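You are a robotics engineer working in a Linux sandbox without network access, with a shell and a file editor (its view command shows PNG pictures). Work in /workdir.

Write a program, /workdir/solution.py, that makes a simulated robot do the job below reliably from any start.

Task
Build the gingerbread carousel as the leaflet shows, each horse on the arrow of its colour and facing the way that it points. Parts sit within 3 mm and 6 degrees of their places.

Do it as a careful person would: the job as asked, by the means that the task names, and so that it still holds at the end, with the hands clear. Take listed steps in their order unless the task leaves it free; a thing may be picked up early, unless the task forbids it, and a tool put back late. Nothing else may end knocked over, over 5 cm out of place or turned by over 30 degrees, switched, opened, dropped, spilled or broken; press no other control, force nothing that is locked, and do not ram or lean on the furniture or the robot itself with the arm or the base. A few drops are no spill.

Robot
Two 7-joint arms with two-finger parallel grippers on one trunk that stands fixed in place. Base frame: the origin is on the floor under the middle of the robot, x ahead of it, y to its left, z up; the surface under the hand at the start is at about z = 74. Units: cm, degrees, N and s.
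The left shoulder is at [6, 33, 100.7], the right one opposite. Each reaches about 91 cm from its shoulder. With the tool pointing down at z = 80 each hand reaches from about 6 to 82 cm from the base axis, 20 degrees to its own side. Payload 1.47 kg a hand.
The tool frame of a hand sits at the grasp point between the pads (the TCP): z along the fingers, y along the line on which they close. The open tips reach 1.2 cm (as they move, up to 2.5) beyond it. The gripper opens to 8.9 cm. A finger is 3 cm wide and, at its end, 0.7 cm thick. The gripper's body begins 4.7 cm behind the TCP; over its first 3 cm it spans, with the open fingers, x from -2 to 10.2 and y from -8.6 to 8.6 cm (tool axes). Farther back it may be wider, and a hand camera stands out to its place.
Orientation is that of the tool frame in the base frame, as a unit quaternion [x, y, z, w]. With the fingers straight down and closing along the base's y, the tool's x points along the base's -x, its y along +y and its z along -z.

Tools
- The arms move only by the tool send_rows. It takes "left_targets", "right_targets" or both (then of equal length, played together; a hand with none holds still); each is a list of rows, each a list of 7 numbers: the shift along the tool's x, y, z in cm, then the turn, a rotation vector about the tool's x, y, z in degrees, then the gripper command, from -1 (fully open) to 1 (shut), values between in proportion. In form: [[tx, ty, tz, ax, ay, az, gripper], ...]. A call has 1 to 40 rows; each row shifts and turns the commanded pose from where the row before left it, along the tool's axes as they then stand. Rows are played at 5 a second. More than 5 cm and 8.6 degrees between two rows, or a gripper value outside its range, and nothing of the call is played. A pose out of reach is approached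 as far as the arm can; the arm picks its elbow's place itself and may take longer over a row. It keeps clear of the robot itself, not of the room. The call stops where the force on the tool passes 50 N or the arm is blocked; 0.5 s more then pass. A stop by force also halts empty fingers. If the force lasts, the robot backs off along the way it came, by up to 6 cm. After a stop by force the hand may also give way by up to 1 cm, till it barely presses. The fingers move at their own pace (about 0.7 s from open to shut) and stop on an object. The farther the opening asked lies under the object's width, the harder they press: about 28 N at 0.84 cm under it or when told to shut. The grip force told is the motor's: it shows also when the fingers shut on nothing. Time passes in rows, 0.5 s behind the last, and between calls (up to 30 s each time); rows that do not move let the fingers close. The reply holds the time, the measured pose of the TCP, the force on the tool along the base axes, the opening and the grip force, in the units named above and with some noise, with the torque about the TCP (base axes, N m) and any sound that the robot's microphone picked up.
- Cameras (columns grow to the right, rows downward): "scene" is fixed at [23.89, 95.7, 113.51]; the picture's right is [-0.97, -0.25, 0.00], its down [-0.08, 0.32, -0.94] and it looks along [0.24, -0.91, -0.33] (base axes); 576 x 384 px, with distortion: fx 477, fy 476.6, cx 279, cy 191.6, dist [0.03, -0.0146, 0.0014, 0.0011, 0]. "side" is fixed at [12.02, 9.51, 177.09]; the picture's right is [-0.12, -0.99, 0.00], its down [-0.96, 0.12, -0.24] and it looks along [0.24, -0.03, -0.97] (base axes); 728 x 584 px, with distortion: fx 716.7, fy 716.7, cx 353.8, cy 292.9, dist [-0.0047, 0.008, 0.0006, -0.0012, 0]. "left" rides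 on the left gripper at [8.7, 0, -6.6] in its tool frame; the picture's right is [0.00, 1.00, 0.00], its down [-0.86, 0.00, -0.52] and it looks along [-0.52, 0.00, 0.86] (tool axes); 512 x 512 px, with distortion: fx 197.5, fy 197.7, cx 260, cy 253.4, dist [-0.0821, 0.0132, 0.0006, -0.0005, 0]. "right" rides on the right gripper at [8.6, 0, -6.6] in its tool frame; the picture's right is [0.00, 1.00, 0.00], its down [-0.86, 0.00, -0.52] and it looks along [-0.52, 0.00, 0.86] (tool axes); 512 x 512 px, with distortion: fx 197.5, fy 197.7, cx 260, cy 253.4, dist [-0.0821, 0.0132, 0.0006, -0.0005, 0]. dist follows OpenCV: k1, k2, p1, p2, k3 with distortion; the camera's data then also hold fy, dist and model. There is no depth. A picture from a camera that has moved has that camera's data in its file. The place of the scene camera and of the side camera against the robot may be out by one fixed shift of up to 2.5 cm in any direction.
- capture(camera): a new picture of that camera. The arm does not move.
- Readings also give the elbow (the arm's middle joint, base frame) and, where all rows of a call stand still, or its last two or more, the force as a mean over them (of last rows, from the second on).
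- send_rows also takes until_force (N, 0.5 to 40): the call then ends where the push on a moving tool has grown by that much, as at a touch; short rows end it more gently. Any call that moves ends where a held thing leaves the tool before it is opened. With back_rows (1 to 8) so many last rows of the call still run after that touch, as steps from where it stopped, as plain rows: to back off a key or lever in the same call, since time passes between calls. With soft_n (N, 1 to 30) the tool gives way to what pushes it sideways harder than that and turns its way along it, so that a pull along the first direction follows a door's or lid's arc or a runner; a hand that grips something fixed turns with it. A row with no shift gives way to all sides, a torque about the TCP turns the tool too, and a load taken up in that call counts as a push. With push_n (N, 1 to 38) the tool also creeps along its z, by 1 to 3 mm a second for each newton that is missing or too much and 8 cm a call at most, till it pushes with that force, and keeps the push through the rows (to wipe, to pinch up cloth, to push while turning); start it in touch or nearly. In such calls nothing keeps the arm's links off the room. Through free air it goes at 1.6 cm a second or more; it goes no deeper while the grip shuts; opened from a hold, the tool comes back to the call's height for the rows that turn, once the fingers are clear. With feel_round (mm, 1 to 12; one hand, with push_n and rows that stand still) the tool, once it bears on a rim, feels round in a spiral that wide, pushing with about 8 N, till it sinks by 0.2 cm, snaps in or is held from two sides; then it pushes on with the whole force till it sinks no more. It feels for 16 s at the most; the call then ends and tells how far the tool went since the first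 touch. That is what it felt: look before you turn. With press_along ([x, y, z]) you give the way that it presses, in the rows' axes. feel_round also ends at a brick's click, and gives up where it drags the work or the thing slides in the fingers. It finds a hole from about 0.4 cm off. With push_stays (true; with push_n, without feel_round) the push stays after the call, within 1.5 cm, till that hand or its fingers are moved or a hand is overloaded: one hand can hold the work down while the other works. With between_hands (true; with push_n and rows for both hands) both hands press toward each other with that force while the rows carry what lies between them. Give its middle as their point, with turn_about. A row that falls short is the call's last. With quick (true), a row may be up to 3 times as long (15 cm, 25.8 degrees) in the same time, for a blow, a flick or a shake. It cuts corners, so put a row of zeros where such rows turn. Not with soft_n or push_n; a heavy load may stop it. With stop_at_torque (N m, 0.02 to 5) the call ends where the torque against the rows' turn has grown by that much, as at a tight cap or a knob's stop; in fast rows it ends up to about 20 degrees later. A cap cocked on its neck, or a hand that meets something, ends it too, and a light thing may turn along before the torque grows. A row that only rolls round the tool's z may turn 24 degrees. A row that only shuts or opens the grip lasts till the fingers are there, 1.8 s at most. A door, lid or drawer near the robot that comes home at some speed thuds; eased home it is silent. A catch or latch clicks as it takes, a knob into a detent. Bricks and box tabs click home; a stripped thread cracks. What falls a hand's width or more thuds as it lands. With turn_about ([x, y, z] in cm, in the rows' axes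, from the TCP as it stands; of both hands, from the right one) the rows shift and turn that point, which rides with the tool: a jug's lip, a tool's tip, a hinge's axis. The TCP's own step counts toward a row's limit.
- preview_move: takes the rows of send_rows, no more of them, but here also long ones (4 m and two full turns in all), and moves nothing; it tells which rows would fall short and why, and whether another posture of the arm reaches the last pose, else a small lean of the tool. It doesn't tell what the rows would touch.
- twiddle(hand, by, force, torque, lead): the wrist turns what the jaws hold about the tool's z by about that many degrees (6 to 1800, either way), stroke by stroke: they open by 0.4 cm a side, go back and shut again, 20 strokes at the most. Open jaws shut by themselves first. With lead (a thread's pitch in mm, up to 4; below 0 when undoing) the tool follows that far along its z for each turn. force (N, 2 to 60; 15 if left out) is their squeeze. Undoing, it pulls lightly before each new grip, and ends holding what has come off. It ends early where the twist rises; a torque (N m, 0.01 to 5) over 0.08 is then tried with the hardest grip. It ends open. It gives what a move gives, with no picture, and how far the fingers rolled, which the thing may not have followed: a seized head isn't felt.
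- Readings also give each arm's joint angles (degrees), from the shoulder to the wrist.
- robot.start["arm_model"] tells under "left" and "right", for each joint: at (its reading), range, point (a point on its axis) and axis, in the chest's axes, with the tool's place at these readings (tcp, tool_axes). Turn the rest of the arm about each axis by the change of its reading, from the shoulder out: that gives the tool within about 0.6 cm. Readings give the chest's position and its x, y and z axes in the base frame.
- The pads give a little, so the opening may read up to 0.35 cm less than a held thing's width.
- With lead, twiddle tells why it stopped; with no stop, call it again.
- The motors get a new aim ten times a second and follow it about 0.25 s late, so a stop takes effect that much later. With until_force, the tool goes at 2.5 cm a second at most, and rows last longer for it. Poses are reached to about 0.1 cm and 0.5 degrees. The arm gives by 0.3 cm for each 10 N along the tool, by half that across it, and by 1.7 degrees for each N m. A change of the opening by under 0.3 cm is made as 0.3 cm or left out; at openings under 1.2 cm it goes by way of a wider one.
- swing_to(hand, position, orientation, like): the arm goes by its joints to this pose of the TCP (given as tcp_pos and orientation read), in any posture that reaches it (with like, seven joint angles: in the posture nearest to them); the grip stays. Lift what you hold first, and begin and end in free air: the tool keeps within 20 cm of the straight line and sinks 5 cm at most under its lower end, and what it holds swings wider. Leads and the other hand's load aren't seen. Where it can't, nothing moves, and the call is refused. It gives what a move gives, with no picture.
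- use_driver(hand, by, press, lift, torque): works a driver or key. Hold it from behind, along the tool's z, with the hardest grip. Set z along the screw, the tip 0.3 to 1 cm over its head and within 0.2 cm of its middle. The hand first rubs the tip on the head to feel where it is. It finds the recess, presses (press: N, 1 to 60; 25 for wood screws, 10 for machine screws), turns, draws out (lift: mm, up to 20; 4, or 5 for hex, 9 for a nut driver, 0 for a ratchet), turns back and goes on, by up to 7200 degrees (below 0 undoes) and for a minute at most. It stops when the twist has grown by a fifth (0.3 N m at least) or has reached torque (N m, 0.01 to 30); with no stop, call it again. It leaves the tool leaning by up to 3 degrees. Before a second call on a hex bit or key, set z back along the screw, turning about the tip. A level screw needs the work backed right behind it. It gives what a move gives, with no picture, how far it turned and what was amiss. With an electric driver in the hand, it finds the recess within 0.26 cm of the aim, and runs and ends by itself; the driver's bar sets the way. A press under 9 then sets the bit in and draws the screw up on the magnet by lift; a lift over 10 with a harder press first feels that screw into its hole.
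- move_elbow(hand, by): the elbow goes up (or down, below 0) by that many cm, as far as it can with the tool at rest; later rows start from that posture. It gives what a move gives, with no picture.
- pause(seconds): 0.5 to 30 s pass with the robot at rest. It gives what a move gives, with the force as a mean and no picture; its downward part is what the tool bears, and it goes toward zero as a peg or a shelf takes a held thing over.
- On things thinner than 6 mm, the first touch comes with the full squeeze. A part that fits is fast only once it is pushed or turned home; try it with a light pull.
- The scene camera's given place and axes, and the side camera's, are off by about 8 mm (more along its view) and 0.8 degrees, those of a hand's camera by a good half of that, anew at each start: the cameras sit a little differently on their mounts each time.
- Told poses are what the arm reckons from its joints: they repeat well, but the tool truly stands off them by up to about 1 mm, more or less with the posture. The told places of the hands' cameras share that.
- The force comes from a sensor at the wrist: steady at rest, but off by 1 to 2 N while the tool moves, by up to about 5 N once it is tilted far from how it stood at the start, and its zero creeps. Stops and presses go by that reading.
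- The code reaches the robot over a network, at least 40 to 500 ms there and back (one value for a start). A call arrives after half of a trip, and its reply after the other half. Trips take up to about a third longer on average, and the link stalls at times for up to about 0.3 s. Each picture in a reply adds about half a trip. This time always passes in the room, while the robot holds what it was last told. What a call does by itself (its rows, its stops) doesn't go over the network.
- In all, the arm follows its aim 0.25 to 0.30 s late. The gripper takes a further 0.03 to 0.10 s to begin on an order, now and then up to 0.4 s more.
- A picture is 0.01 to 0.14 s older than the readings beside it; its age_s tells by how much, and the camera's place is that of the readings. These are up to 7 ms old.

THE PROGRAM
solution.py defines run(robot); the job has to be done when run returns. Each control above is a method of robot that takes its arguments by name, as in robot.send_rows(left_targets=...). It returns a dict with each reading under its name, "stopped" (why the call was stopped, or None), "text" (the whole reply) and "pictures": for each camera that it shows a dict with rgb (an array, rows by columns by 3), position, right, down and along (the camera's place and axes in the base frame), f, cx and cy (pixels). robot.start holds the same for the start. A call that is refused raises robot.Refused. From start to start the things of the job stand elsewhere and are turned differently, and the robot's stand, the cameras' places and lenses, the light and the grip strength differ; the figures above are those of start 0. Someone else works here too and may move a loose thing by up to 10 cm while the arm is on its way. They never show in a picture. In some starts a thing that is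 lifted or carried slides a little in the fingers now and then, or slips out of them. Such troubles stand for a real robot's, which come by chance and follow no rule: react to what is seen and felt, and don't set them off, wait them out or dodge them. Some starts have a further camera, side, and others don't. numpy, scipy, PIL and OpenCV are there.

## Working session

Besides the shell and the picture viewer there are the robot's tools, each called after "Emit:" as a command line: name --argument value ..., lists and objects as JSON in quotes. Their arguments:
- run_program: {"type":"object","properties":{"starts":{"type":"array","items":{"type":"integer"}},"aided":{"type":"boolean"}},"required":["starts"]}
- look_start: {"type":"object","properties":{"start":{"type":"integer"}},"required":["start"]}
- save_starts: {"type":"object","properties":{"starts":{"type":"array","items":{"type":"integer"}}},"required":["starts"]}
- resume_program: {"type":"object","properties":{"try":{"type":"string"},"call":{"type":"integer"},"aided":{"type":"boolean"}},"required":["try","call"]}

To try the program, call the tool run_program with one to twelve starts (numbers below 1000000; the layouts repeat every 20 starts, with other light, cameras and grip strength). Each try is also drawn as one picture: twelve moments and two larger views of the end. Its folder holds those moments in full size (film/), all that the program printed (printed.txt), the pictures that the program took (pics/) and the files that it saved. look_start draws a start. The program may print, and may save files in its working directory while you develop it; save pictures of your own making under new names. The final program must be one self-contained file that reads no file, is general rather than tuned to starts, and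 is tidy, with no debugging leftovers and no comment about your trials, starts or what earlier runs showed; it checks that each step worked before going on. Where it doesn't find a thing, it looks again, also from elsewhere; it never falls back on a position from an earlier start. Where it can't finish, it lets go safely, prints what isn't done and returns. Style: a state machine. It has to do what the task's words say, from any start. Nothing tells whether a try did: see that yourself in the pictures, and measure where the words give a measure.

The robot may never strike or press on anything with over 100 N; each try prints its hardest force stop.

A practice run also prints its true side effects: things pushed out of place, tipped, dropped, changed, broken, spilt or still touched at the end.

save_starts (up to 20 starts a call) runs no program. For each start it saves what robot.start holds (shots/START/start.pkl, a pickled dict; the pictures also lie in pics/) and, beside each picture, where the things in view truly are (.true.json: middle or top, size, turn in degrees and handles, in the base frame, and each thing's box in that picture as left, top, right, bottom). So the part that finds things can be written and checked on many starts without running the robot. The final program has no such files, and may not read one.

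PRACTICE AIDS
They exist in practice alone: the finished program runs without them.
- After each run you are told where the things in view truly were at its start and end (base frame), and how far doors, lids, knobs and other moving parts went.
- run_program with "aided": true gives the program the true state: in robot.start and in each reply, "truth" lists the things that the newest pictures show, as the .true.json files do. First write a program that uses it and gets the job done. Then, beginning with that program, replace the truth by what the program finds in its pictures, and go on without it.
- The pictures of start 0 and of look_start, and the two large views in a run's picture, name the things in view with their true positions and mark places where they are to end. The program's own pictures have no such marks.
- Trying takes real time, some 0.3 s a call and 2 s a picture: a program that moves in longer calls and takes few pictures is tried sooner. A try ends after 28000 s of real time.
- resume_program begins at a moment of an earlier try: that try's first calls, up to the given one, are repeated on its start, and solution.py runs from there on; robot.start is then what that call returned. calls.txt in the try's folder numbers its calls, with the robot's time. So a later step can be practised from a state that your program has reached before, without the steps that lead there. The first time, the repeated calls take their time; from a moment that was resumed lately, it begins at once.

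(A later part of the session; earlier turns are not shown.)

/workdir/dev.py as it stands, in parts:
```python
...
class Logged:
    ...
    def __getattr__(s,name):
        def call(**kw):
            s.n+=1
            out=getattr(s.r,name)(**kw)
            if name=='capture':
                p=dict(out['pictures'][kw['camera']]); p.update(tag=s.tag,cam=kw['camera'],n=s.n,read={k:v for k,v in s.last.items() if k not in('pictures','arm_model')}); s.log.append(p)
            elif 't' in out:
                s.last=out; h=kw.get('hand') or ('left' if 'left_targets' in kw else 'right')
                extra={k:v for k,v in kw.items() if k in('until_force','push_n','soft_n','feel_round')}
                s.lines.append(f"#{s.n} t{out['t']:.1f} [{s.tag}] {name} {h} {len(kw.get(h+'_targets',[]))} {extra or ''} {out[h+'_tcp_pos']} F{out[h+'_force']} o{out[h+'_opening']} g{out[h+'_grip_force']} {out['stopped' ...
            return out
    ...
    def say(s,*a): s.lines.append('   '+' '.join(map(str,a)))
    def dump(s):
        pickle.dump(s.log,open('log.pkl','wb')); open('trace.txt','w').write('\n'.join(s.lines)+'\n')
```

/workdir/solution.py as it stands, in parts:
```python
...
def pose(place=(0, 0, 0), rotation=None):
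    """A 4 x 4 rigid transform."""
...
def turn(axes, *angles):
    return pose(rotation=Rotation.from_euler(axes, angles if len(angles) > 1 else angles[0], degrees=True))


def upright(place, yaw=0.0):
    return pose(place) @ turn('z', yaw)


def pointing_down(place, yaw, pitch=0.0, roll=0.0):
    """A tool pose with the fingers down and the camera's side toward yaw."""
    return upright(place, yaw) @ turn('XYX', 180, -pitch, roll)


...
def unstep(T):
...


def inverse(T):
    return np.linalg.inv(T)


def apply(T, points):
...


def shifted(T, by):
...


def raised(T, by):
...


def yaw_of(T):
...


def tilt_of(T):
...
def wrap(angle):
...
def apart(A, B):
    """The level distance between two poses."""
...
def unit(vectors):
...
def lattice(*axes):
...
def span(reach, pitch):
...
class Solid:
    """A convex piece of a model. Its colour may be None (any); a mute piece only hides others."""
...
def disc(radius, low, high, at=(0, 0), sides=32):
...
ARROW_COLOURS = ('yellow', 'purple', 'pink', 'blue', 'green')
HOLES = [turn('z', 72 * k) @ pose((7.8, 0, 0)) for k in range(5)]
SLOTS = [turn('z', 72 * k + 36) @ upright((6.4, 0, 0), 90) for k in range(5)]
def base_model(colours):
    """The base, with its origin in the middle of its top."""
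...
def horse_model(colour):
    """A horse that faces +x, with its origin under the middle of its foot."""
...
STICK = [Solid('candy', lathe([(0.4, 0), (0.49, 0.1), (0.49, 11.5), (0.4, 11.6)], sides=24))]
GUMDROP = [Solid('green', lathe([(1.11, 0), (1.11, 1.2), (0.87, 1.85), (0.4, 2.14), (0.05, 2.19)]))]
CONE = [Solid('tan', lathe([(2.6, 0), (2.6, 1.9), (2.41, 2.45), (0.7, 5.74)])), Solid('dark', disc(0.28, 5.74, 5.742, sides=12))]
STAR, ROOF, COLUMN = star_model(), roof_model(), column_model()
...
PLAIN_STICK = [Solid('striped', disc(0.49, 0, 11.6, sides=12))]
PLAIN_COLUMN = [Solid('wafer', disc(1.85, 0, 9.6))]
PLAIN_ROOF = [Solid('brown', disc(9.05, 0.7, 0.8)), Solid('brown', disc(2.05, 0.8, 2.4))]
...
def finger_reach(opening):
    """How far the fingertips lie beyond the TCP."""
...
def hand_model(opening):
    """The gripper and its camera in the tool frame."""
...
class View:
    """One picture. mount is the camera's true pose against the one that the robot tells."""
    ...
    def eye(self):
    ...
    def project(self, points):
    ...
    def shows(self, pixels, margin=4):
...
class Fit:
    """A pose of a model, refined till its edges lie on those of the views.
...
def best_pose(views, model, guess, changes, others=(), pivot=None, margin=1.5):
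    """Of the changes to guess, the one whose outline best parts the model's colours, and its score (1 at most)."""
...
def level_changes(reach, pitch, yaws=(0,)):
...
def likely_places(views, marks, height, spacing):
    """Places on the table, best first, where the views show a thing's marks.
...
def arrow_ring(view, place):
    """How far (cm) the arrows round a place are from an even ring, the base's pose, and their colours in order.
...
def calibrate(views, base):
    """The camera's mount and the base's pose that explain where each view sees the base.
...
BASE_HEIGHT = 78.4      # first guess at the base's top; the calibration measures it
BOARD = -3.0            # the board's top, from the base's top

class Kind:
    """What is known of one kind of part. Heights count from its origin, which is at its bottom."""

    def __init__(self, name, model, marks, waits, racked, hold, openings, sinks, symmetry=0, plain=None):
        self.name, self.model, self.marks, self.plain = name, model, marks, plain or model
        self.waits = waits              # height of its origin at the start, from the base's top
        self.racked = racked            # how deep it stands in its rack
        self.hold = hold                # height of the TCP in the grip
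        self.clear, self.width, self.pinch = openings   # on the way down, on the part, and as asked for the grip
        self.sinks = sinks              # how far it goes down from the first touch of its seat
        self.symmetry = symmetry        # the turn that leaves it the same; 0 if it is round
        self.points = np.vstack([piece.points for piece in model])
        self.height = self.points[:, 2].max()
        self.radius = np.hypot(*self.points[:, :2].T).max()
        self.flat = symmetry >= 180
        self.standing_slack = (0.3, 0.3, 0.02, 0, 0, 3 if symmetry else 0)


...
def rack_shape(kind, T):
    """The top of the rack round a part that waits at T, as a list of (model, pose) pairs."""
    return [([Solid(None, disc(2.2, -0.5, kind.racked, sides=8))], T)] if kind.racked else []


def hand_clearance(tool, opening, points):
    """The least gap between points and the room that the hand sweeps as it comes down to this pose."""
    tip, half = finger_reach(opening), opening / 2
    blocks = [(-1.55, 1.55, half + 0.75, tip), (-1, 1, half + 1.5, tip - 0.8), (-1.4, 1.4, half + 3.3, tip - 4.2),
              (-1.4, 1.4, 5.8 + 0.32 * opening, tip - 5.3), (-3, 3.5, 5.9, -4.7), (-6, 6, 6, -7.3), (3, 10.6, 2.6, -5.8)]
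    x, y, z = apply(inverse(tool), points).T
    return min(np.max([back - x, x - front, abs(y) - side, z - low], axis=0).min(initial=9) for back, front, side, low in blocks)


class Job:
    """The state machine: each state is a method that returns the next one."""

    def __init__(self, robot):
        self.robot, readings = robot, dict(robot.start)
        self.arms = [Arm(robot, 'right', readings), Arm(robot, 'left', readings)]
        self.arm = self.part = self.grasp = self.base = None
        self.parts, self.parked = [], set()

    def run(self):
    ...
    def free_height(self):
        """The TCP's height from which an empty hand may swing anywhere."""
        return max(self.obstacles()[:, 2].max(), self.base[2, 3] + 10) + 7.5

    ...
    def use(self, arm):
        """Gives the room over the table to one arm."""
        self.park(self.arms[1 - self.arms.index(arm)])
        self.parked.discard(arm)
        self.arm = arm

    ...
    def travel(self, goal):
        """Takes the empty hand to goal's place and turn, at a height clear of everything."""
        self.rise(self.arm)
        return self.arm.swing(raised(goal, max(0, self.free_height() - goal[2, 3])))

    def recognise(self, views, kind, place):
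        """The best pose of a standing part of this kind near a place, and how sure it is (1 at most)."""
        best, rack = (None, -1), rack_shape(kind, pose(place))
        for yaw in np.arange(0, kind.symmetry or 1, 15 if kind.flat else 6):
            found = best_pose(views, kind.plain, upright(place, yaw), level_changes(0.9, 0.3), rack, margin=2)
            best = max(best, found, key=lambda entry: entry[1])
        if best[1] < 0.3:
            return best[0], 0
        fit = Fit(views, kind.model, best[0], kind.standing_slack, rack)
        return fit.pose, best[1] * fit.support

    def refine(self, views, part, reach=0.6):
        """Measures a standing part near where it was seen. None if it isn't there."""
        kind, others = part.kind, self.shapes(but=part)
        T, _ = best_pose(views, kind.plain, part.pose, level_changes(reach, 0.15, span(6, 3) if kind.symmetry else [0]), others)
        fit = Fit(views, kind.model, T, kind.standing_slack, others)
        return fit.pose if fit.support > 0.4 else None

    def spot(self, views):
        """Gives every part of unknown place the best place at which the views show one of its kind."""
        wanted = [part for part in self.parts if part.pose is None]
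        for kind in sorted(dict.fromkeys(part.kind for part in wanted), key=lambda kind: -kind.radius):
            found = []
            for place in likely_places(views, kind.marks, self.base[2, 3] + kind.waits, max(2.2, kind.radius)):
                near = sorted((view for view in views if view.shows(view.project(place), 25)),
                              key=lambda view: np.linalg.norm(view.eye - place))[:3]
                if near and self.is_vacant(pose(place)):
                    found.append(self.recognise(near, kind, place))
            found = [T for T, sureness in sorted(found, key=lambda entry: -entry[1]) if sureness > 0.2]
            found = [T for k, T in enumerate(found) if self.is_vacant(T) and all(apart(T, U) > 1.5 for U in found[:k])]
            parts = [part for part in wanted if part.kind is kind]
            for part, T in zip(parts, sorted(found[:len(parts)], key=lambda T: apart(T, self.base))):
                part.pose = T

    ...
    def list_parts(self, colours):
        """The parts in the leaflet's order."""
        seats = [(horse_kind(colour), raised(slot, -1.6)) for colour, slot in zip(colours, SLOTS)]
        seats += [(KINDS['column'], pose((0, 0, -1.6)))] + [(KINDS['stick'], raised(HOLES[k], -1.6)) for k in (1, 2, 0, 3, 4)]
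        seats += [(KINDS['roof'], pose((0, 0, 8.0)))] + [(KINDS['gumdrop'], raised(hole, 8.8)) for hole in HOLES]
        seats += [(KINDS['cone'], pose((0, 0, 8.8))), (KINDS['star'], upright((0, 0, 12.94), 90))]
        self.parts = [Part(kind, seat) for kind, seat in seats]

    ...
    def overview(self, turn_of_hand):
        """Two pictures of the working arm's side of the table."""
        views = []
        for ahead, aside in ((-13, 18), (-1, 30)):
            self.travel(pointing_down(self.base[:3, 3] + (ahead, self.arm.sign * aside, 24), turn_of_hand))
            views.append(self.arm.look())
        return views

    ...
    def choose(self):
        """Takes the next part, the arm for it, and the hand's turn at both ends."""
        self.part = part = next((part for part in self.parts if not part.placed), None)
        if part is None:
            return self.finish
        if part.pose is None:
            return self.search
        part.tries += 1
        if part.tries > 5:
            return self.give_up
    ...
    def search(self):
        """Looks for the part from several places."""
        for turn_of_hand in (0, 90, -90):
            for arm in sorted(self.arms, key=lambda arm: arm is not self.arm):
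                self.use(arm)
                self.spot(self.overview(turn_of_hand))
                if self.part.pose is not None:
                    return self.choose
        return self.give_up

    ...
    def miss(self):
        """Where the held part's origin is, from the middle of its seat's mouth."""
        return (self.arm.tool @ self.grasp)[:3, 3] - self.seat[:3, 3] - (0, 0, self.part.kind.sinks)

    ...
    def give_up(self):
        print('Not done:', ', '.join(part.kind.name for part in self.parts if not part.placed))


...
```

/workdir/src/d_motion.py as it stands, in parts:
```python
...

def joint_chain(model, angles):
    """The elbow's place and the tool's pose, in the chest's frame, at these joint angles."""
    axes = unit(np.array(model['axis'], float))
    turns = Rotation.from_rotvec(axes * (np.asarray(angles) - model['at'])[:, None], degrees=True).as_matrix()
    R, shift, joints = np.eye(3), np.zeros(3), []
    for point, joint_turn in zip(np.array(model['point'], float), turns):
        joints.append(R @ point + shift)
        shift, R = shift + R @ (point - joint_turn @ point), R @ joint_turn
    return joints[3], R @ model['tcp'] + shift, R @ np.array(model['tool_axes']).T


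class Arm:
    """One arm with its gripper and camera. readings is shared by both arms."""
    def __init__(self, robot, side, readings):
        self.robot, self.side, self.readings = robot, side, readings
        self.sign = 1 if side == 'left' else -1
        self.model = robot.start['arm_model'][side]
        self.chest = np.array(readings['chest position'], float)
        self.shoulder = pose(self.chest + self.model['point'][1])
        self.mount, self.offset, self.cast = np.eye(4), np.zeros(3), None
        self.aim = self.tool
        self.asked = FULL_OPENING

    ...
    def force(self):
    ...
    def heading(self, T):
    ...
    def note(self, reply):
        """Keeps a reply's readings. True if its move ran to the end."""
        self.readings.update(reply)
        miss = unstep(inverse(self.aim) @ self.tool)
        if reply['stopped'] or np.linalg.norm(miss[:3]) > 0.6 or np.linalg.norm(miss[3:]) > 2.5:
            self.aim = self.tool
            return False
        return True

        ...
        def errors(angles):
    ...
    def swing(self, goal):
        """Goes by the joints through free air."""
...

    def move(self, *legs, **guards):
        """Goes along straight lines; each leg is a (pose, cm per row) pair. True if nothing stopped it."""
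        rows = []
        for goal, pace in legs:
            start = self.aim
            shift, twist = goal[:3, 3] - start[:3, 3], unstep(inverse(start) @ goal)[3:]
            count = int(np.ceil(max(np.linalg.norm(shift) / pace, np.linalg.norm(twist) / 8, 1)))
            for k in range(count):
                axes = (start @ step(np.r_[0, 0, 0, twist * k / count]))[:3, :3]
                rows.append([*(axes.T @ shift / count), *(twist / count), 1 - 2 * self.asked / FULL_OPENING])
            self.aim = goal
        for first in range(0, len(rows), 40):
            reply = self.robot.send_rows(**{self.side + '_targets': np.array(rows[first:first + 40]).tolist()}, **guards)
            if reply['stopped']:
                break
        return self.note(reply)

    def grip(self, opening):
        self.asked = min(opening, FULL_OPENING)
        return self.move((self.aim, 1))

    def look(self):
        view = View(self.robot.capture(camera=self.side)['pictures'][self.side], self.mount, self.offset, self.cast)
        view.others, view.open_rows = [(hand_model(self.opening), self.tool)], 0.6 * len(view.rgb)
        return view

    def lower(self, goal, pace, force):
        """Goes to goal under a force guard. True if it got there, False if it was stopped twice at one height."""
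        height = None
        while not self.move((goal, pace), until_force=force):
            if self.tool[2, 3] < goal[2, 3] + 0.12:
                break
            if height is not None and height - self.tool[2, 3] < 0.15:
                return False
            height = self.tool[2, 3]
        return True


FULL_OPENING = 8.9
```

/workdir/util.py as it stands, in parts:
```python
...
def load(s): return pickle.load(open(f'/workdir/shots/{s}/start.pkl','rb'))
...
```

```bash
cd /workdir
python - <<'E'
s=open('src/d_motion.py').read()
s=s.replace('''        self.mount, self.offset, self.cast = np.eye(4), np.zeros(3), None
''','''        self.mount, self.cast = np.eye(4), None
        self.offset, self.eye_offset = np.zeros(3), np.zeros(3)     # what the told places of the TCP and the camera lack
''')
s=s.replace('''        self.readings.update(reply)
        miss''','''        self.readings.update(reply)
        if 'heard: crash' in reply['text']:
            raise Mishap('something broke')
        miss''')
s=s.replace('''    def move(self, *legs, **guards):
        """Goes along straight lines; each leg is a (pose, cm per row) pair. True if nothing stopped it."""
        rows = []
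''','''    def move(self, *legs, **guards):
        """Goes along straight lines and settles; each leg is a (pose, cm per row) pair. True if nothing stopped it."""
        rows, jaws = [], 1 - 2 * self.asked / FULL_OPENING
''')
s=s.replace('''                rows.append([*(axes.T @ shift / count), *(twist / count), 1 - 2 * self.asked / FULL_OPENING])
            self.aim = goal
        for first''','''                rows.append([*(axes.T @ shift / count), *(twist / count), jaws])
            self.aim = goal
        return self.send(rows + [[0] * 6 + [jaws]], **guards)

    def send(self, rows, **guards):
        for first''')
old=s[s.index("    def grip(self, opening):"):s.index("    def lower(self")]
new='''    def grip(self, *openings):
        """Takes the jaws to these openings, one after the other."""
        self.asked = openings[-1]
        self.send([[0] * 6 + [1 - 2 * opening / FULL_OPENING] for opening in openings])

    def pinch(self, width, under, force):
        """Shuts on a brittle thing till it is held with this force. False if nothing is there.

        The jaws press hard once they are asked for a millimetre less than a rigid thing's width. Short
        of that their force varies from one shutting to the next, so they try till it is enough.
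        """
        self.grip(width + 0.02)
        for attempt in range(12):
            if self.squeeze >= force * (1 if attempt < 8 else 0.6):
                return True
            if self.squeeze > 0.6:
                width = max(width, self.opening - 0.03)
            self.grip(width + 0.5, width - under)
        return False

    def look(self):
        view = View(self.robot.capture(camera=self.side)['pictures'][self.side], self.mount, self.eye_offset, self.cast)
        view.tool, view.open_rows = self.tool, 0.6 * len(view.rgb)
        view.others = [(hand_model(self.opening), view.tool)]
        return view

    def adopt(self, views, mount, shift):
        """Takes on a calibration, and makes the told places of the TCP agree with those of the camera."""
        terms = np.vstack([np.c_[view.tool[:3, :3], np.eye(3)] for view in views] + [np.c_[np.zeros((3, 3)), 0.3 * np.eye(3)]])
        gaps = np.concatenate([view.told[:3, 3] - view.tool[:3, 3] for view in views] + [np.zeros(3)])
        self.mount, self.cast = mount, np.median([view.cast for view in views], axis=0)
        self.eye_offset, self.offset = shift, shift + np.linalg.lstsq(terms, gaps, rcond=None)[0][3:]
        self.aim = shifted(self.aim, self.offset)

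'''
s=s.replace(old,new)
s=s.replace('''def joint_chain''','''FULL_OPENING = 8.9
CAMERA = np.array([8.7, 0, -6.6])       # in the tool frame


class Mishap(Exception):
    """The job can't be finished."""


def joint_chain''')
s=s.replace("\n\nFULL_OPENING = 8.9\n\n\n","\n\n") if False else s[:s.rindex("FULL_OPENING = 8.9")]
open('src/d_motion.py','w').write(s)
E
cat > src/e_job.py <<'E'
# ----------------------------------------------------------------------------------- the job

BASE_HEIGHT = 78.4      # first guess at the base's top; the calibration measures it
BOARD = -3.0            # the board's top, from the base's top


class Kind:
    """What is known of one kind of part. Heights count from its origin, which is at its bottom."""

    def __init__(self, name, model, marks, waits, racked, hold, jaws, sinks, floor, symmetry=0, plain=None):
        self.name, self.model, self.marks, self.plain = name, model, marks, plain or model
        self.waits = waits              # height of its origin at the start, from the base's top
        self.racked = racked            # how deep it stands in its rack
        self.hold = hold                # height of the TCP in the grip
        self.clear, self.width = jaws[:2]   # the opening on the way down, and on the part
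        self.under, self.squeeze = jaws[2:]     # how much less is asked for the grip, and the least force
        self.sinks = sinks              # how far it goes down from the first touch of its seat
        self.floor = floor              # height of what lies under the fingertips when it is seated
        self.symmetry = symmetry        # the turn that leaves it the same; 0 if it is round
        self.points = np.vstack([piece.points for piece in model])
        self.height = self.points[:, 2].max()
        self.radius = np.hypot(*self.points[:, :2].T).max()
        self.flat = symmetry >= 180

    def slack(self, level, height, tilt=0, yaw=3):
        return level, level, height, tilt, tilt, yaw * bool(self.symmetry)


def horse_kind(colour):
    return Kind(colour + ' horse', horse_model(colour), [(colour, 4.3, 0, 0.8), (colour, 4.7, 0.8, 0.3)],
                -2.4, 1.2, 5.6, (2.0, 0.9, 0.085, 2), 1.6, 1.7, 360)


KINDS = {
    'column': Kind('column', COLUMN, [('wafer', z, 0.8, 0.9) for z in (1, 3, 5, 7)] + [('tan', 9.6, 0.8, 0.9), ('wafer', 0, 3, -0.3)],
                   BOARD, 0, 8.8, (5.0, 3.6, 0.085, 2), 1.6, 1.7, plain=PLAIN_COLUMN),
    'stick': Kind('stick', STICK, [('striped', z, radius, share) for z in range(3, 12) for radius, share in ((0, 0.9), (1.6, -1))],
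                  -1.6, 1.6, 10.0, (2.2, 1.0, 0.215, 3), 1.6, 1.7, plain=PLAIN_STICK),
    'roof': Kind('roof', ROOF, [('brown', 0.8, 4.5, 0.8), ('brown', 0.8, 7, 0.8), ('white', 0, 11.5, 0.8)],
                 BOARD, 0, 3.5, (5.4, 4.0, 0.38, 4.5), 2.0, 0, 72, PLAIN_ROOF),
    'gumdrop': Kind('gumdrop', GUMDROP, [('green', 0.8, 0.4, 0.9), ('green', 1.6, 0, 0.9)],
                    BOARD, 0, 2.85, (3.5, 2.24, 0.085, 1.6), 1.2, 0.15),
    'cone': Kind('cone', CONE, [('tan', 1, 1.6, 0.9), ('tan', 3, 0.8, 0.9), ('tan', 5, 0, 0.9)],
                 BOARD, 0, 2.75, (6.5, 5.2, 0.085, 2), 1.6, 0.15),
    'star': Kind('star', STAR, [('yellow', 3.6, 0, 0.9), ('yellow', 3.9, 0.5, 0.6)],
                 -1.6, 1.7, 5.5, (2.0, 0.8, 0.085, 2), 1.6, 1.6, 180),
}
BASE_MARKS = [(colour, 0, 6.4, 0.05) for colour in ARROW_COLOURS] + [('brown', 0, 3.4, 0.8)]


class Part:
    """One part. seat is its place in the base's frame; pose is where it was seen to wait (None: unknown)."""

    def __init__(self, kind, seat):
        self.kind, self.seat, self.pose, self.placed, self.tries = kind, seat, None, False, 0


def rack_shape(kind, T):
    """The top of the rack round a part that waits at T, as a list of (model, pose) pairs."""
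    return [([Solid(None, disc(2.2, -0.5, kind.racked, sides=8))], T)] if kind.racked else []


def hand_clearance(tool, opening, points):
    """The least gap between points and the room that the hand sweeps as it comes down to this pose."""
    tip, half = finger_reach(opening), opening / 2
    blocks = [(-1.55, 1.55, half + 0.75, tip), (-1, 1, half + 1.5, tip - 0.8), (-1.4, 1.4, half + 3.3, tip - 4.2),
              (-1.4, 1.4, 5.8 + 0.32 * opening, tip - 5.3), (-3, 3.5, 5.9, -4.7), (-6, 6, 6, -7.3), (3, 10.6, 2.6, -5.8)]
    x, y, z = apply(inverse(tool), points).T
    return min(np.max([back - x, x - front, abs(y) - side, z - low], axis=0).min(initial=9) for back, front, side, low in blocks)


class Job:
    """The state machine: each state is a method that returns the next one."""

    def __init__(self, robot):
        self.robot, readings = robot, dict(robot.start)
        self.arms = [Arm(robot, 'right', readings), Arm(robot, 'left', readings)]
        self.arm = self.part = self.grasp = self.base = None
        self.parts, self.parked = [], set()

    def run(self):
        state = self.find_base
        while state:
            try:
                state = state()
            except (Mishap, self.robot.Refused) as reason:
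                print('Stopped:', reason)
                state = self.give_up if state != self.give_up else None

    # ---- what is where

    def known(self, but=None, base=None):
        """Every part of known place but one, with its pose."""
        base = self.base if base is None else base
        return [(part, base @ part.seat if part.placed else part.pose) for part in self.parts
                if part is not but and (part.placed or part.pose is not None)]

    def shapes(self, but=None, base=None):
        """What may hide a part, as (model, pose) pairs."""
        racks = [shape for part, T in self.known() if not part.placed for shape in rack_shape(part.kind, T)]
        return [(part.kind.model, T) for part, T in self.known(but, base)] + racks

    def obstacles(self, but=None):
        return np.vstack([apply(self.base, disc(10.8, BOARD, -2.5) + disc(9.5, -1, 0))]
                         + [apply(T, part.kind.points) for part, T in self.known(but)])

    def nearest(self, name):
        """The part of this name whose seat is nearest to that of the present part."""
        return min((part for part in self.parts if part.kind.name == name), key=lambda part: apart(part.seat, self.part.seat))

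    def free_height(self):
        """The TCP's height from which an empty hand may swing anywhere."""
        return max(self.obstacles()[:, 2].max(), self.base[2, 3] + 10) + 7.5

    def park(self, arm):
        if arm not in self.parked:
            self.rise(arm)
            y = arm.sign * max(28 if arm.side == 'right' else 45, arm.sign * self.base[1, 3] + 42)
            arm.swing(pointing_down((35, y, self.base[2, 3] + 30), 0))
            self.parked.add(arm)

    def use(self, arm):
        """Gives the room over the table to one arm."""
        self.park(self.arms[1 - self.arms.index(arm)])
        self.parked.discard(arm)
        self.arm = arm

    def rise(self, arm):
        if arm.aim[2, 3] < self.free_height() - 0.5:
            arm.move((raised(arm.aim, self.free_height() - arm.aim[2, 3]), 3))

    def travel(self, goal):
        """Takes the empty hand to goal's place and turn, at a height clear of everything."""
        self.rise(self.arm)
        return self.arm.swing(raised(goal, max(0, self.free_height() - goal[2, 3])))

    def recognise(self, views, kind, place):
        """The best pose of a standing part of this kind near a place, and how sure it is (1 at most)."""
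        best, rack = (None, -1), rack_shape(kind, pose(place))
        for yaw in np.arange(0, kind.symmetry or 1, 15 if kind.flat else 6):
            found = best_pose(views, kind.plain, upright(place, yaw), level_changes(0.9, 0.3), rack, margin=2)
            best = max(best, found, key=lambda entry: entry[1])
        if best[1] < 0.3:
            return best[0], 0
        fit = Fit(views, kind.model, best[0], kind.slack(0.3, 0.02), rack)
        return fit.pose, best[1] * fit.support

    def refine(self, view, part):
        """Measures a standing part near where it was seen. None if it isn't there."""
        kind, others = part.kind, self.shapes(but=part)
        T, _ = best_pose([view], kind.plain, part.pose, level_changes(0.6, 0.15, span(6, 3) if kind.symmetry else [0]), others)
        fit = Fit([view], kind.model, T, kind.slack(0.3, 0.02), others)
        return fit.pose if fit.support > 0.4 else None

    def spot(self, views):
        """Gives every part of unknown place the best place at which the views show one of its kind."""
        wanted = [part for part in self.parts if part.pose is None and not part.placed]
        for kind in sorted(dict.fromkeys(part.kind for part in wanted), key=lambda kind: -kind.radius):
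            found = []
            for place in likely_places(views, kind.marks, self.base[2, 3] + kind.waits, max(2.2, kind.radius)):
                near = sorted((view for view in views if view.shows(view.project(place), 25)),
                              key=lambda view: np.linalg.norm(view.eye - place))[:3]
                if near and self.is_vacant(pose(place)):
                    found.append(self.recognise(near, kind, place))
            found = [T for T, sureness in sorted(found, key=lambda entry: -entry[1]) if sureness > 0.2]
            found = [T for k, T in enumerate(found) if self.is_vacant(T) and all(apart(T, U) > 1.5 for U in found[:k])]
            parts = [part for part in wanted if part.kind is kind]
            for part, T in zip(parts, sorted(found[:len(parts)], key=lambda T: apart(T, self.base))):
                part.pose = T

    def is_vacant(self, T):
        taken = [(self.base, 10.5)] + [(U, 10 if part.kind.name == 'roof' else 1.6) for part, U in self.known()]
        return all(apart(T, U) > radius for U, radius in taken)

    def carousel_in(self, view):
        """The base's pose as this view shows it, by the roof once that is on. None if it isn't there."""
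        roof = self.nearest('roof')
        model, seat = (ROOF, roof.seat) if roof.placed else (self.base_model, np.eye(4))
        others = self.shapes(but=roof if roof.placed else None)
        T, _ = best_pose([view], model, self.base @ seat, level_changes(0.45, 0.15), others)
        fit = Fit([view], model, T, (0.3, 0.3, 0.15, 0.3, 0.3, 0.7), others)
        return fit.pose @ inverse(seat) if fit.support > 0.5 else None

    def seat_in(self, view):
        """Where the present part's origin is to end, as this view shows it. None if the carousel isn't there."""
        base = self.carousel_in(view)
        if base is None:
            return None
        self.base = upright((*base[:2, 3], self.base[2, 3]), yaw_of(base))
        seat = base @ self.part.seat
        if self.part.kind.name in ('gumdrop', 'star'):
            host = self.nearest('stick' if self.part.kind.name == 'gumdrop' else 'cone')
            T = Fit([view], host.kind.model, base @ host.seat, host.kind.slack(0.15, 0.02), self.shapes(host, base)).pose
            seat = shifted(seat, (T - base @ host.seat)[:3, 3])
        return seat

    # ---- getting ready

    def find_base(self):
        views = [View(picture) for picture in self.robot.start['pictures'].values()]
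        for place in likely_places(views, BASE_MARKS, BASE_HEIGHT, 8)[:3]:
            misfit, base, colours = min((arrow_ring(view, place) for view in views), key=lambda entry: entry[0])
            if misfit < 0.8:
                self.base = base
                self.base_model = base_model(colours)
                self.list_parts(colours)
                return self.calibrate_cameras
        raise Mishap('the base was not found')

    def list_parts(self, colours):
        """The parts in the leaflet's order."""
        seats = [(horse_kind(colour), raised(slot, -1.6)) for colour, slot in zip(colours, SLOTS)]
        seats += [(KINDS['column'], pose((0, 0, -1.6)))] + [(KINDS['stick'], raised(HOLES[k], -1.6)) for k in (1, 2, 0, 3, 4)]
        seats += [(KINDS['roof'], pose((0, 0, 8.0)))] + [(KINDS['gumdrop'], raised(hole, 8.8)) for hole in HOLES]
        seats += [(KINDS['cone'], pose((0, 0, 8.8))), (KINDS['star'], upright((0, 0, 12.94), 90))]
        self.parts = [Part(kind, seat) for kind, seat in seats]

    def calibrate_cameras(self):
        """Each hand camera sees the base from several sides and heights, which shows how it sits on its mount."""
        overview = []
        for arm in self.arms:
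            self.use(arm)
            inward = unit((arm.shoulder[:3, 3] - self.base[:3, 3]) * [1, 1, 0])
            stations, fits = [], []
            for yaw, pitch, roll, back, height in ((120, 0, 0, 6, 26.6), (50, 0, 25, 6, 26.6), (0, -12, 0, 12, 29.6),
                                                   (-50, 0, -25, 6, 26.6), (-160, 25, 0, 0, 26.6)):
                tool = pointing_down((0, 0, 0), arm.heading(self.base) + arm.sign * yaw, pitch, -arm.sign * roll)
                sight = apply(tool, (-0.25, 0, 0.97))
                stations.append(shifted(tool, self.base[:3, 3] + sight * height / sight[2] - apply(tool, CAMERA) + back * inward))
            stations += [pointing_down(self.base[:3, 3] + (0, 0, 8), arm.heading(self.base) + arm.sign * yaw) @ pose((-2, 0, 0)) for yaw in (-110, 50)]
            for station in stations:
                self.travel(station)
                if arm.aim[2, 3] > station[2, 3] + 0.1:
                    arm.move((station, 2.5))
                view = arm.look()
                T, _ = best_pose([view], self.base_model, self.base, level_changes(3, 0.25, span(3, 3)), margin=2)
                fit = Fit([view], self.base_model, T, (1, 1, 1, 2, 2, 2), reaches=(4, 3, 2, 1.5))
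                if fit.support > 0.6:
                    fits.append((view, fit))
            mount, base, misfit = calibrate(fits, self.base)
            if arm is self.arms[0]:
                self.base = base
            arm.adopt([view for view, _ in fits], mount, self.base[:3, 3] - base[:3, 3])
            overview += self.overview(0)
        self.spot(overview)
        return self.choose

    def overview(self, turn_of_hand):
        """Two pictures of the working arm's side of the table."""
        views = []
        for ahead, aside in ((-13, 18), (-1, 30)):
            self.travel(pointing_down(self.base[:3, 3] + (ahead, self.arm.sign * aside, 24), turn_of_hand))
            views.append(self.arm.look())
        return views

    # ---- one part

    def choose(self):
        """Takes the next part, the arm for it, and the hand's turn at both ends."""
        self.part = part = next((part for part in self.parts if not part.placed), None)
        if part is None:
            return self.finish
        if part.pose is None:
            return self.search
        part.tries += 1
        if part.tries > 6:
            raise Mishap(f'the {part.kind.name} could not be taken to its seat')
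        kind, seat, points = part.kind, self.base @ part.seat, self.obstacles(but=part)

        def cost(arm, T, yaw):
            tool = pointing_down(T[:3, 3] + (0, 0, kind.hold), yaw)
            twist, reach = abs(wrap(yaw - arm.heading(T))), apart(T, arm.shoulder)
            return (20 * max(0, 1.0 - hand_clearance(tool, kind.clear, points)) + twist / 300 + max(0, twist - 150) / 4
                    + max(0, reach - 58) / 3 + max(0, 26 - reach) / 3 + reach / 100)

        plans = []
        for arm in self.arms:
            picks = yaw_of(part.pose) + np.arange(0, 360, 180 if kind.flat else 72 if kind.symmetry else 15)
            pick_costs = [cost(arm, part.pose, yaw) for yaw in picks]
            if kind.symmetry:
                plans += [(price + cost(arm, seat, yaw + turned), arm, yaw, yaw + turned) for price, yaw in zip(pick_costs, picks)
                          for turned in yaw_of(seat) - yaw_of(part.pose) + np.arange(0, 360, kind.symmetry)]
            else:
                plans += [(min(pick_costs) + cost(arm, seat, yaw), arm, picks[np.argmin(pick_costs)], yaw) for yaw in picks]
        _, arm, self.pick_yaw, self.place_yaw = min(plans, key=lambda plan: plan[0] + 0.3 * (plan[1] is not self.arm))
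        self.use(arm)
        return self.approach

    def search(self):
        """Looks for the part from several places."""
        for turn_of_hand in (0, 90, -90):
            for arm in sorted(self.arms, key=lambda arm: arm is not self.arm):
                self.use(arm)
                self.spot(self.overview(turn_of_hand))
                if self.part.pose is not None:
                    return self.choose
        raise Mishap(f'the {self.part.kind.name} was not found')

    def approach(self):
        """Measures the part with the camera straight above it, and again with the fingers just over it."""
        arm, part, kind = self.arm, self.part, self.part.kind
        self.travel(pointing_down(part.pose[:3, 3], self.pick_yaw) @ pose(CAMERA * [-0.8, 0, 0]))
        arm.asked, views = kind.clear, []
        while len(views) < 2:
            if views:
                over = pointing_down(part.pose[:3, 3] + (0, 0, kind.height + 3.6), self.pick_yaw)
                arm.move((raised(over, max(0, self.free_height() - 4 - over[2, 3])), 2.5), (over, 2))
            views.append(arm.look())
            seen = self.refine(views[-1], part)
            if seen is None:
                part.pose = None
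                self.spot(views[-1:])
                return self.choose
            self.pick_yaw += wrap(yaw_of(seen) - yaw_of(part.pose))
            part.pose, moved = seen, apart(seen, part.pose)
        if moved > 0.3:
            return self.choose
        part.pose = Fit(views, kind.model, part.pose, kind.slack(0.2, 0.12), self.shapes(but=part)).pose
        return self.take

    def take(self):
        arm, part, kind = self.arm, self.part, self.part.kind
        goal = pointing_down(part.pose[:3, 3] + (0, 0, kind.hold), self.pick_yaw)
        if not (arm.lower(goal, 0.5, 4) and arm.pinch(kind.width, kind.under, kind.squeeze)):
            arm.grip(kind.clear)
            return self.choose
        self.grasp = inverse(arm.tool) @ part.pose
        self.grasp[1, 3] = 0
        part.pose = None
        return self.carry

    def holds(self):
        return self.arm.squeeze > 0.7 and abs(self.arm.opening - self.part.kind.width) < 0.3

    def over_seat(self, height):
        """The tool's pose that holds the part at this height over the mouth of its seat."""
        tool = pointing_down((0, 0, 0), self.place_yaw)
        return shifted(tool, (self.base @ self.part.seat)[:3, 3] + (0, 0, self.part.kind.sinks + height) - (tool @ self.grasp)[:3, 3])

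    def carry(self):
        """Lifts the part and takes it to where the camera sees its seat, just clear of what stands on the way."""
        arm, kind = self.arm, self.part.kind
        start, goal = arm.aim, self.over_seat(2.5)
        if kind.name == 'roof':
            goal = raised(goal @ pose((-12, 0, 0)), 3)
        points, way = self.obstacles(), goal[:2, 3] - start[:2, 3]
        along = np.clip((points[:, :2] - start[:2, 3]) @ way / (way @ way), 0, 1)
        aside = np.linalg.norm(points[:, :2] - start[:2, 3] - along[:, None] * way, axis=1)
        height = max(points[aside < kind.radius + 3.5, 2].max(initial=0) + kind.hold + 1.5, points[aside < 13, 2].max(initial=0) - 1,
                     goal[2, 3], start[2, 3] + kind.racked + 2)
        first, last = (arm.heading(T) + wrap(yaw_of(T) - arm.heading(T)) for T in (start, goal))
        stations = [pointing_down((*(start[:2, 3] + share * way), height), first + share * (last - first)) for share in (0, 0.5, 1)]
        arm.move((raised(start, kind.racked + 0.4), 0.5), (raised(start, height - start[2, 3]), 2), *[(station, 2) for station in stations[1:]])
        if self.holds():
            arm.lower(goal, 0.5, 3)
        self.misses = 0
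        return self.line_up if self.holds() else self.lost

    def line_up(self):
        """Measures the held part and its seat in one picture."""
        arm, kind = self.arm, self.part.kind
        view = arm.look()
        slack = (0.05, 0.05, 0.04, 0.4, 0.5, 0.6 if kind.symmetry else 0)
        held = Fit([view], kind.model, view.tool @ self.grasp, slack, pivot=view.tool @ pose((0, 0, 1.2))).pose
        self.grasp = inverse(view.tool) @ held
        view.others.append((kind.model, held))
        self.seat = self.seat_in(view)
        if self.seat is None:
            raise Mishap('the carousel was not found')
        turned = (yaw_of(self.seat) - yaw_of(held) + kind.symmetry / 2) % kind.symmetry - kind.symmetry / 2 if kind.symmetry else 0
        self.entry = upright(self.seat[:3, 3] + (0, 0, kind.sinks), turned) @ pose(-held[:3, 3]) @ arm.aim
        if apart(self.entry, arm.aim) > 1:
            arm.move((raised(self.entry, arm.aim[2, 3] - self.entry[2, 3]), 1.5))
        return self.enter

    def miss(self):
        """Where the held part's origin is, from the middle of its seat's mouth."""
        return (self.arm.tool @ self.grasp)[:3, 3] - self.seat[:3, 3] - (0, 0, self.part.kind.sinks)

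    def enter(self):
        """Lowers the part a little way into its seat, and looks whether the rim has pushed it up in the fingers."""
        arm, kind = self.arm, self.part.kind
        arm.move((raised(self.entry, 1.2), 0.6), (raised(self.entry, 0.6), 0.3))
        radius, angle = 0.14 * np.ceil(self.misses / 4), np.pi / 2 * self.misses + np.pi / 4 * (self.misses > 4)
        goal = shifted(arm.aim, (radius * np.cos(angle), radius * np.sin(angle), 0) - self.miss())
        arm.move((raised(goal, 0.3), 0.15), (raised(goal, -0.6), 0.12), until_force=2.5)
        if not self.holds():
            return self.lost
        view = arm.look()
        others = [(self.base_model[:1], self.base)] + self.shapes()
        pivot, rises = view.tool @ pose((0, 0, 1.2)), lattice([0], [0], np.arange(0.1, -0.8, -0.1), [0], [0], [0])
        T, _ = best_pose([view], kind.model, view.tool @ self.grasp, rises, others, pivot)
        fit = Fit([view], kind.model, T, (0.02, 0.03, 0.2, 0, 0.3, 0), others, pivot)
        self.grasp = inverse(view.tool) @ fit.pose
        if self.miss()[2] < -0.35:
            return self.sink
        self.misses += 1
        if self.misses > 8:
            raise Mishap(f'the {kind.name} would not go into its seat')
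        self.entry = shifted(arm.aim, -self.miss())
        return self.enter

    def sink(self):
        arm, kind = self.arm, self.part.kind
        room = arm.tool[2, 3] - finger_reach(kind.width) - self.seat[2, 3] - kind.floor - 0.12
        arm.lower(raised(arm.aim, -min(self.miss()[2] + kind.sinks + 0.03, room)), 0.15, 3)
        return self.release

    def release(self):
        arm, part = self.arm, self.part
        arm.grip(part.kind.clear)
        arm.move((raised(arm.aim, part.kind.height - part.kind.hold + 4), 1.2))
        part.placed, self.grasp = True, None
        return self.check

    def check(self):
        part, kind = self.part, self.part.kind
        view = self.arm.look()
        base = self.carousel_in(view)
        others = [(self.base_model[:1], base)] + self.shapes(part, base)
        fit = Fit([view], kind.model, upright(self.seat[:3, 3], yaw_of(self.seat)), kind.slack(0.04, 0.2, 1, 2), others)
        return self.choose

    def lost(self):
        self.arm.grip(self.part.kind.clear)
        self.grasp = None
        return self.choose

    def finish(self):
        for arm in self.arms:
            self.park(arm)

    def give_up(self):
        print('Not done:', ', '.join(part.kind.name for part in self.parts if not part.placed))


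def run(robot):
    Job(robot).run()
E
cat > devrun.py <<'E'
import traceback, base64, zlib
def snapshot(job):
    d={k:v for k,v in job.__dict__.items() if k not in('robot','arms','arm','parked','parts','part','base_model')}
    arms=[{k:v for k,v in a.__dict__.items() if k not in('robot','readings')} for a in job.arms]
    parts=[{k:v for k,v in p.__dict__.items() if k!='kind'} for p in job.parts]
    return dict(d=d,arms=arms,parts=parts,arm=job.arms.index(job.arm),parked=[job.arms.index(a) for a in job.parked],part=job.parts.index(job.part) if job.part else None,
                colours=[p.kind.name.split()[0] for p in job.parts[:5]],readings={k:v for k,v in job.arms[0].readings.items() if k not in('pictures',)})
def restore(r,S):
    r.start={**S['readings'],**r.start}
    job=Job(r); job.__dict__.update(S['d']); job.base_model=base_model(S['colours']); job.list_parts(S['colours'])
    for a,x in zip(job.arms,S['arms']): a.__dict__.update(x)
    for p,x in zip(job.parts,S['parts']): p.__dict__.update(x)
    job.arm=job.arms[S['arm']]; job.parked={job.arms[i] for i in S['parked']}; job.part=None if S['part'] is None else job.parts[S['part']]
    return job
def run(robot):
    r=Logged(robot)
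    if 'STATE' in globals():
        S=pickle.loads(zlib.decompress(base64.b64decode(STATE))); job=restore(r,S); state=getattr(job,S['state']); r.n=S['n']
    else: job=Job(r); state=job.find_base
    if 'hook' in globals(): hook(job,r)
    init=Fit.__init__
    names={id(k.model):n for n,k in KINDS.items()}
    def fit(s,views,model,guess,slack,*a,**k):
        init(s,views,model,guess,slack,*a,**k); name=names.get(id(model),'base' if len(model)==22 else 'horse')
        if s.support>.35 or not r.tag.startswith(('calib','search')):
            rel=s.pose if job.base is None else inverse(job.base)@s.pose
            r.say('fit',name,f'sup {s.support:.2f} n {s.count}',s.change,'rel',rel[:3,3],f'yaw {yaw_of(rel):.1f} tilt {tilt_of(rel):.1f}')
        if r.log: r.log[-1].setdefault('fits',[]).append(dict(name=name,pose=s.pose,guess=guess,sup=s.support,uv=s.contours[-1].view.project(apply(s.pose,s.contours[-1].points)),w=s.contours[-1].weight,e=s.contours[-1].errors(s.pose)))
    Fit.__init__=fit
    states={}
    try:
        while state:
            name=state.__name__; r.tag=name+(' '+job.part.kind.name if job.part else ''); t=time.process_time(); n0=len(r.log); S=None
            if job.arm is not None: S=snapshot(job); S.update(state=name,n=r.n); S=pickle.loads(pickle.dumps(S)); states[r.n,name]=S
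            try: nxt=state()
            except (Mishap,r.Refused) as e:
                print('Stopped:',e); r.say('MISHAP',e); nxt=job.give_up if name!='give_up' else None
            extra=''
            if name in('enter','sink') and job.grasp is not None: extra=f'miss {job.miss()}'
            if name in('take','line_up','enter') and job.grasp is not None: extra+=f' grasp {unstep(job.grasp@turn("x",180))[:3]} tilt {tilt_of(job.grasp):.1f}'
            if name=='choose' and job.part is not None and hasattr(job,'pick_yaw'): extra=f'{job.part.kind.name} {job.arm.side} {job.pick_yaw:.0f} {job.place_yaw:.0f}'
            if name in('calibrate_cameras','search'): extra=str([(p.kind.name,None if p.pose is None else ((inverse(job.base)@p.pose)[:2,3].round(1).tolist(),round(yaw_of(p.pose)))) for p in job.parts if not p.placed])+str([(unstep(a.mount),a.offset,a.eye_offset) for a in job.arms])+str(job.base[:3,3])
            r.lines.append(f'== {r.tag} -> {nxt and nxt.__name__} n {r.n} cpu {time.process_time()-t:.1f} {extra}')
            for p in r.log[n0:]: p['ctx']=dict(mounts={a.side:(a.mount,a.eye_offset,a.cast,a.offset) for a in job.arms},base=job.base,grasp=job.grasp,before=S)
            state=nxt
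            if 'STOP' in globals() and STOP(job,r,state): break
    except BaseException:
        r.lines.append(traceback.format_exc()); raise
    finally:
        r.dump(); pickle.dump(states,open('states.pkl','wb')); print('real',round(time.time()-r.t0),'s')
E
cat > mk.sh <<'E'
# sh mk.sh [run n state [extra.py]]
cd /workdir; cat src/*.py dev.py devrun.py > solution.py
if [ -n "$2" ]; then python -c "
import pickle,zlib,base64
S=pickle.load(open('runs/$1/states.pkl','rb'))[$2,'$3']
print('STATE=',base64.b64encode(zlib.compress(pickle.dumps(S))))" >> solution.py; fi
[ -f extra.py ] && cat extra.py >> solution.py
python -c "import ast;ast.parse(open('solution.py').read())"
E
sed -i "s/ {out\['stopped'\] or ''} / {(out['stopped'] or '')[:75]} /" dev.py
sh mk.sh; tail -5 src/d_motion.py
```

```text
                return False
            height = self.tool[2, 3]
        return True
```

Emit:
run_program --starts '[0]'

```text
start 0: the program ran to its end; ended at 158 s after 65 calls; force stops 0; side effects: none; picture: runs/015_start0/film.png
truly, at the start (base frame, cm): gingerbread base middle [48.2, 13.0, 76.9], turned -90.0 degrees; pink gingerbread horse middle [51.2, -20.2, 79.0], turned 180.0 degrees; blue gingerbread horse middle [51.2, -4.6, 79.0], turned 0.0 degrees; green gingerbread horse middle [51.2, -25.4, 79.0], turned 0.0 degrees; yellow gingerbread horse middle [51.2, -9.8, 79.0], turned 180.0 degrees; purple gingerbread horse middle [51.2, -15.0, 79.0], turned 0.0 degrees; wafer column middle [33.7, 29.5, 80.8], turned -90.0 degrees; candy stick middle [36.7, -8.6, 82.6], turned -90.0 degrees; gumdrop middle [31.5, 23.4, 76.5], turned -90.0 degrees; candy stick middle [36.7, -13.2, 82.6], turned -90.0 degrees; gumdrop middle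 [31.5, 18.2, 76.5], turned -90.0 degrees; candy stick middle [36.7, -17.8, 82.6], turned -90.0 degrees; gumdrop middle [31.5, 13.0, 76.5], turned -90.0 degrees; candy stick middle [36.7, -22.4, 82.6], turned -90.0 degrees; gumdrop middle [31.5, 7.8, 76.5], turned -90.0 degrees; candy stick middle [36.7, -27.0, 82.6], turned -90.0 degrees
truly, at the end (base frame, cm): gingerbread base middle [48.2, 13.0, 76.9], turned -90.0 degrees; pink gingerbread horse middle [51.2, -20.2, 79.0], turned -180.0 degrees; blue gingerbread horse middle [51.2, -4.6, 79.0], turned 0.0 degrees; green gingerbread horse middle [51.2, -25.4, 79.0], turned 0.0 degrees; yellow gingerbread horse middle [53.4, 16.7, 79.8], turned 126.0 degrees; purple gingerbread horse middle [51.2, -15.0, 79.0], turned 0.0 degrees; wafer column middle [33.7, 29.5, 80.8], turned -90.0 degrees; candy stick middle [36.7, -8.6, 82.6], turned -90.0 degrees; gumdrop middle [31.5, 23.4, 76.5], turned -90.0 degrees; candy stick middle [36.7, -13.2, 82.6], turned -90.0 degrees; gumdrop middle [31.5, 18.2, 76.5], turned -90.0 degrees; candy stick middle [36.7, -17.8, 82.6], turned -90.0 degrees; gumdrop middle [31.5, 13.0, 76.5], turned -90.0 degrees; candy stick middle [36.7, -22.4, 82.6], turned -90.0 degrees; gumdrop middle [31.5, 7.8, 76.5], turned -90.0 degrees; candy stick middle [36.7, -27.0, 82.6], turned -90.0 degrees
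Stopped: it found no way there; nothing moved
Not done: purple horse, pink horse, blue horse, green horse, column, stick, stick, stick, stick, stick, roof, gumdrop, gumdrop, gumdrop, gumdrop, gumdrop, cone, star
real 215 s
```

```bash
cd /workdir && sed -n '/== calibrate/,$p' runs/015_start0/trace.txt | cut -c1-230
```

```text
== calibrate_cameras -> choose n 46 cpu 40.3 [('yellow horse', ([2.9, -22.8], -180)), ('purple horse', ([3.0, -28.0], 0)), ('pink horse', ([2.9, -33.2], -180)), ('blue horse', ([3.0, -17.6], 0)), ('green horse', ([3.0, -38.4], 0))
== choose -> approach n 46 cpu 0.0 yellow horse left 0 306
#47 t123.8 [approach yellow horse] swing_to left 0  [44.15, -9.62, 95.81] F[0.2, -0.2, 0.3] o8.88 g0.1  
   fit horse sup 0.91 n 66 [ 0.021 -0.027  0.     0.     0.    -0.022  0.014] rel [  3.025 -22.758  -2.397] yaw 180.0 tilt 0.0
#49 t127.8 [approach yellow horse] send_rows left 9  [51.2, -9.63, 85.51] F[0.7, -0.2, 0.4] o1.96 g0.1  
   fit horse sup 0.77 n 108 [ 0.018  0.046 -0.002  0.     0.    -0.153  0.001] rel [  3.007 -22.804  -2.399] yaw 179.8 tilt 0.0
   fit horse sup 0.82 n 176 [-0.016 -0.012  0.008  0.     0.     0.202  0.003] rel [  3.023 -22.792  -2.391] yaw -180.0 tilt 0.0
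== approach yellow horse -> take n 50 cpu 0.9 
#51 t131.4 [take yellow horse] send_rows left 9 {'until_force': 4} [51.17, -9.62, 81.5] F[0.3, -0.3, 0.1] o1.96 g0.0  
#52 t132.7 [take yellow horse] send_rows left 1  [51.16, -9.62, 81.5] F[0.3, -0.4, 0.1] o0.96 g0.0  
#53 t134.3 [take yellow horse] send_rows left 2  [51.16, -9.62, 81.5] F[0.2, -0.5, -0.1] o0.89 g3.0  
== take yellow horse -> carry n 53 cpu 0.0  grasp [0.005 0.    5.555] tilt 0.1
#54 t139.5 [carry yellow horse] send_rows left 22  [53.24, 16.91, 89.05] F[0.2, -0.6, -0.1] o0.89 g3.7  
#55 t141.7 [carry yellow horse] send_rows left 7 {'until_force': 3} [53.28, 16.92, 86.39] F[0.2, -0.3, -0.2] o0.89 g3.5  
== carry yellow horse -> line_up n 55 cpu 0.0 
   fit horse sup 0.69 n 88 [-0.036 -0.003  0.014 -0.098  0.248  0.015 -0.02 ] rel [5.181 3.803 2.486] yaw 126.1 tilt 0.5
   fit base sup 0.98 n 777 [-0.003 -0.018  0.019 -0.04   0.22  -0.148 -0.013] rel [-0.003 -0.018  0.019] yaw -0.1 tilt 0.2
== line_up yellow horse -> enter n 56 cpu 0.5  grasp [-0.012  0.004  5.568] tilt 0.3
#57 t144.9 [enter yellow horse] send_rows left 7  [53.25, 16.89, 84.46] F[0.4, -0.2, 0.0] o0.89 g3.1  
#58 t147.9 [enter yellow horse] send_rows left 11 {'until_force': 2.5} [53.31, 16.77, 83.41] F[0.5, -0.1, 0.1] o0.89 g3.3  
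   fit horse sup 0.67 n 81 [-0.007  0.009 -0.049  0.     0.124  0.    -0.01 ] rel [ 5.188  3.682 -0.545] yaw 125.8 tilt 0.6
== enter yellow horse -> sink n 59 cpu 0.4 miss [ 0.017 -0.079 -0.541] grasp [-0.01   0.013  5.619] tilt 0.4
#60 t151.3 [sink yellow horse] send_rows left 9 {'until_force': 3} [53.33, 16.78, 82.34] F[0.6, -0.6, 2.0] o0.89 g3.4  
== sink yellow horse -> release n 60 cpu 0.0 miss [ 0.037 -0.069 -1.611]
#61 t152.5 [release yellow horse] send_rows left 1  [53.28, 16.81, 82.27] F[0.4, -0.4, 0.3] o2.04 g0.0  
#62 t154.3 [release yellow horse] send_rows left 5  [53.29, 16.83, 86.7] F[0.3, -0.5, 0.4] o2.04 g0.2  
== release yellow horse -> check n 62 cpu 0.0 
   fit base sup 0.97 n 708 [ 0.036  0.009  0.021 -0.018  0.168 -0.014 -0.013] rel [0.036 0.009 0.021] yaw -0.0 tilt 0.2
   fit horse sup 0.67 n 106 [ 0.004 -0.007 -0.047  0.349  0.436 -0.181  0.005] rel [ 5.175  3.768 -1.651] yaw 125.8 tilt 0.6
== check yellow horse -> choose n 63 cpu 0.6 
== choose yellow horse -> approach n 63 cpu 0.0 purple horse left 180 18
#64 t157.2 [approach purple horse] send_rows left 5  [53.28, 16.8, 95.84] F[0.4, -0.5, 0.0] o2.04 g0.1  
   MISHAP it found no way there; nothing moved
== approach purple horse -> give_up n 65 cpu 0.2 
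== give_up purple horse -> None n 65 cpu 0.0 
```

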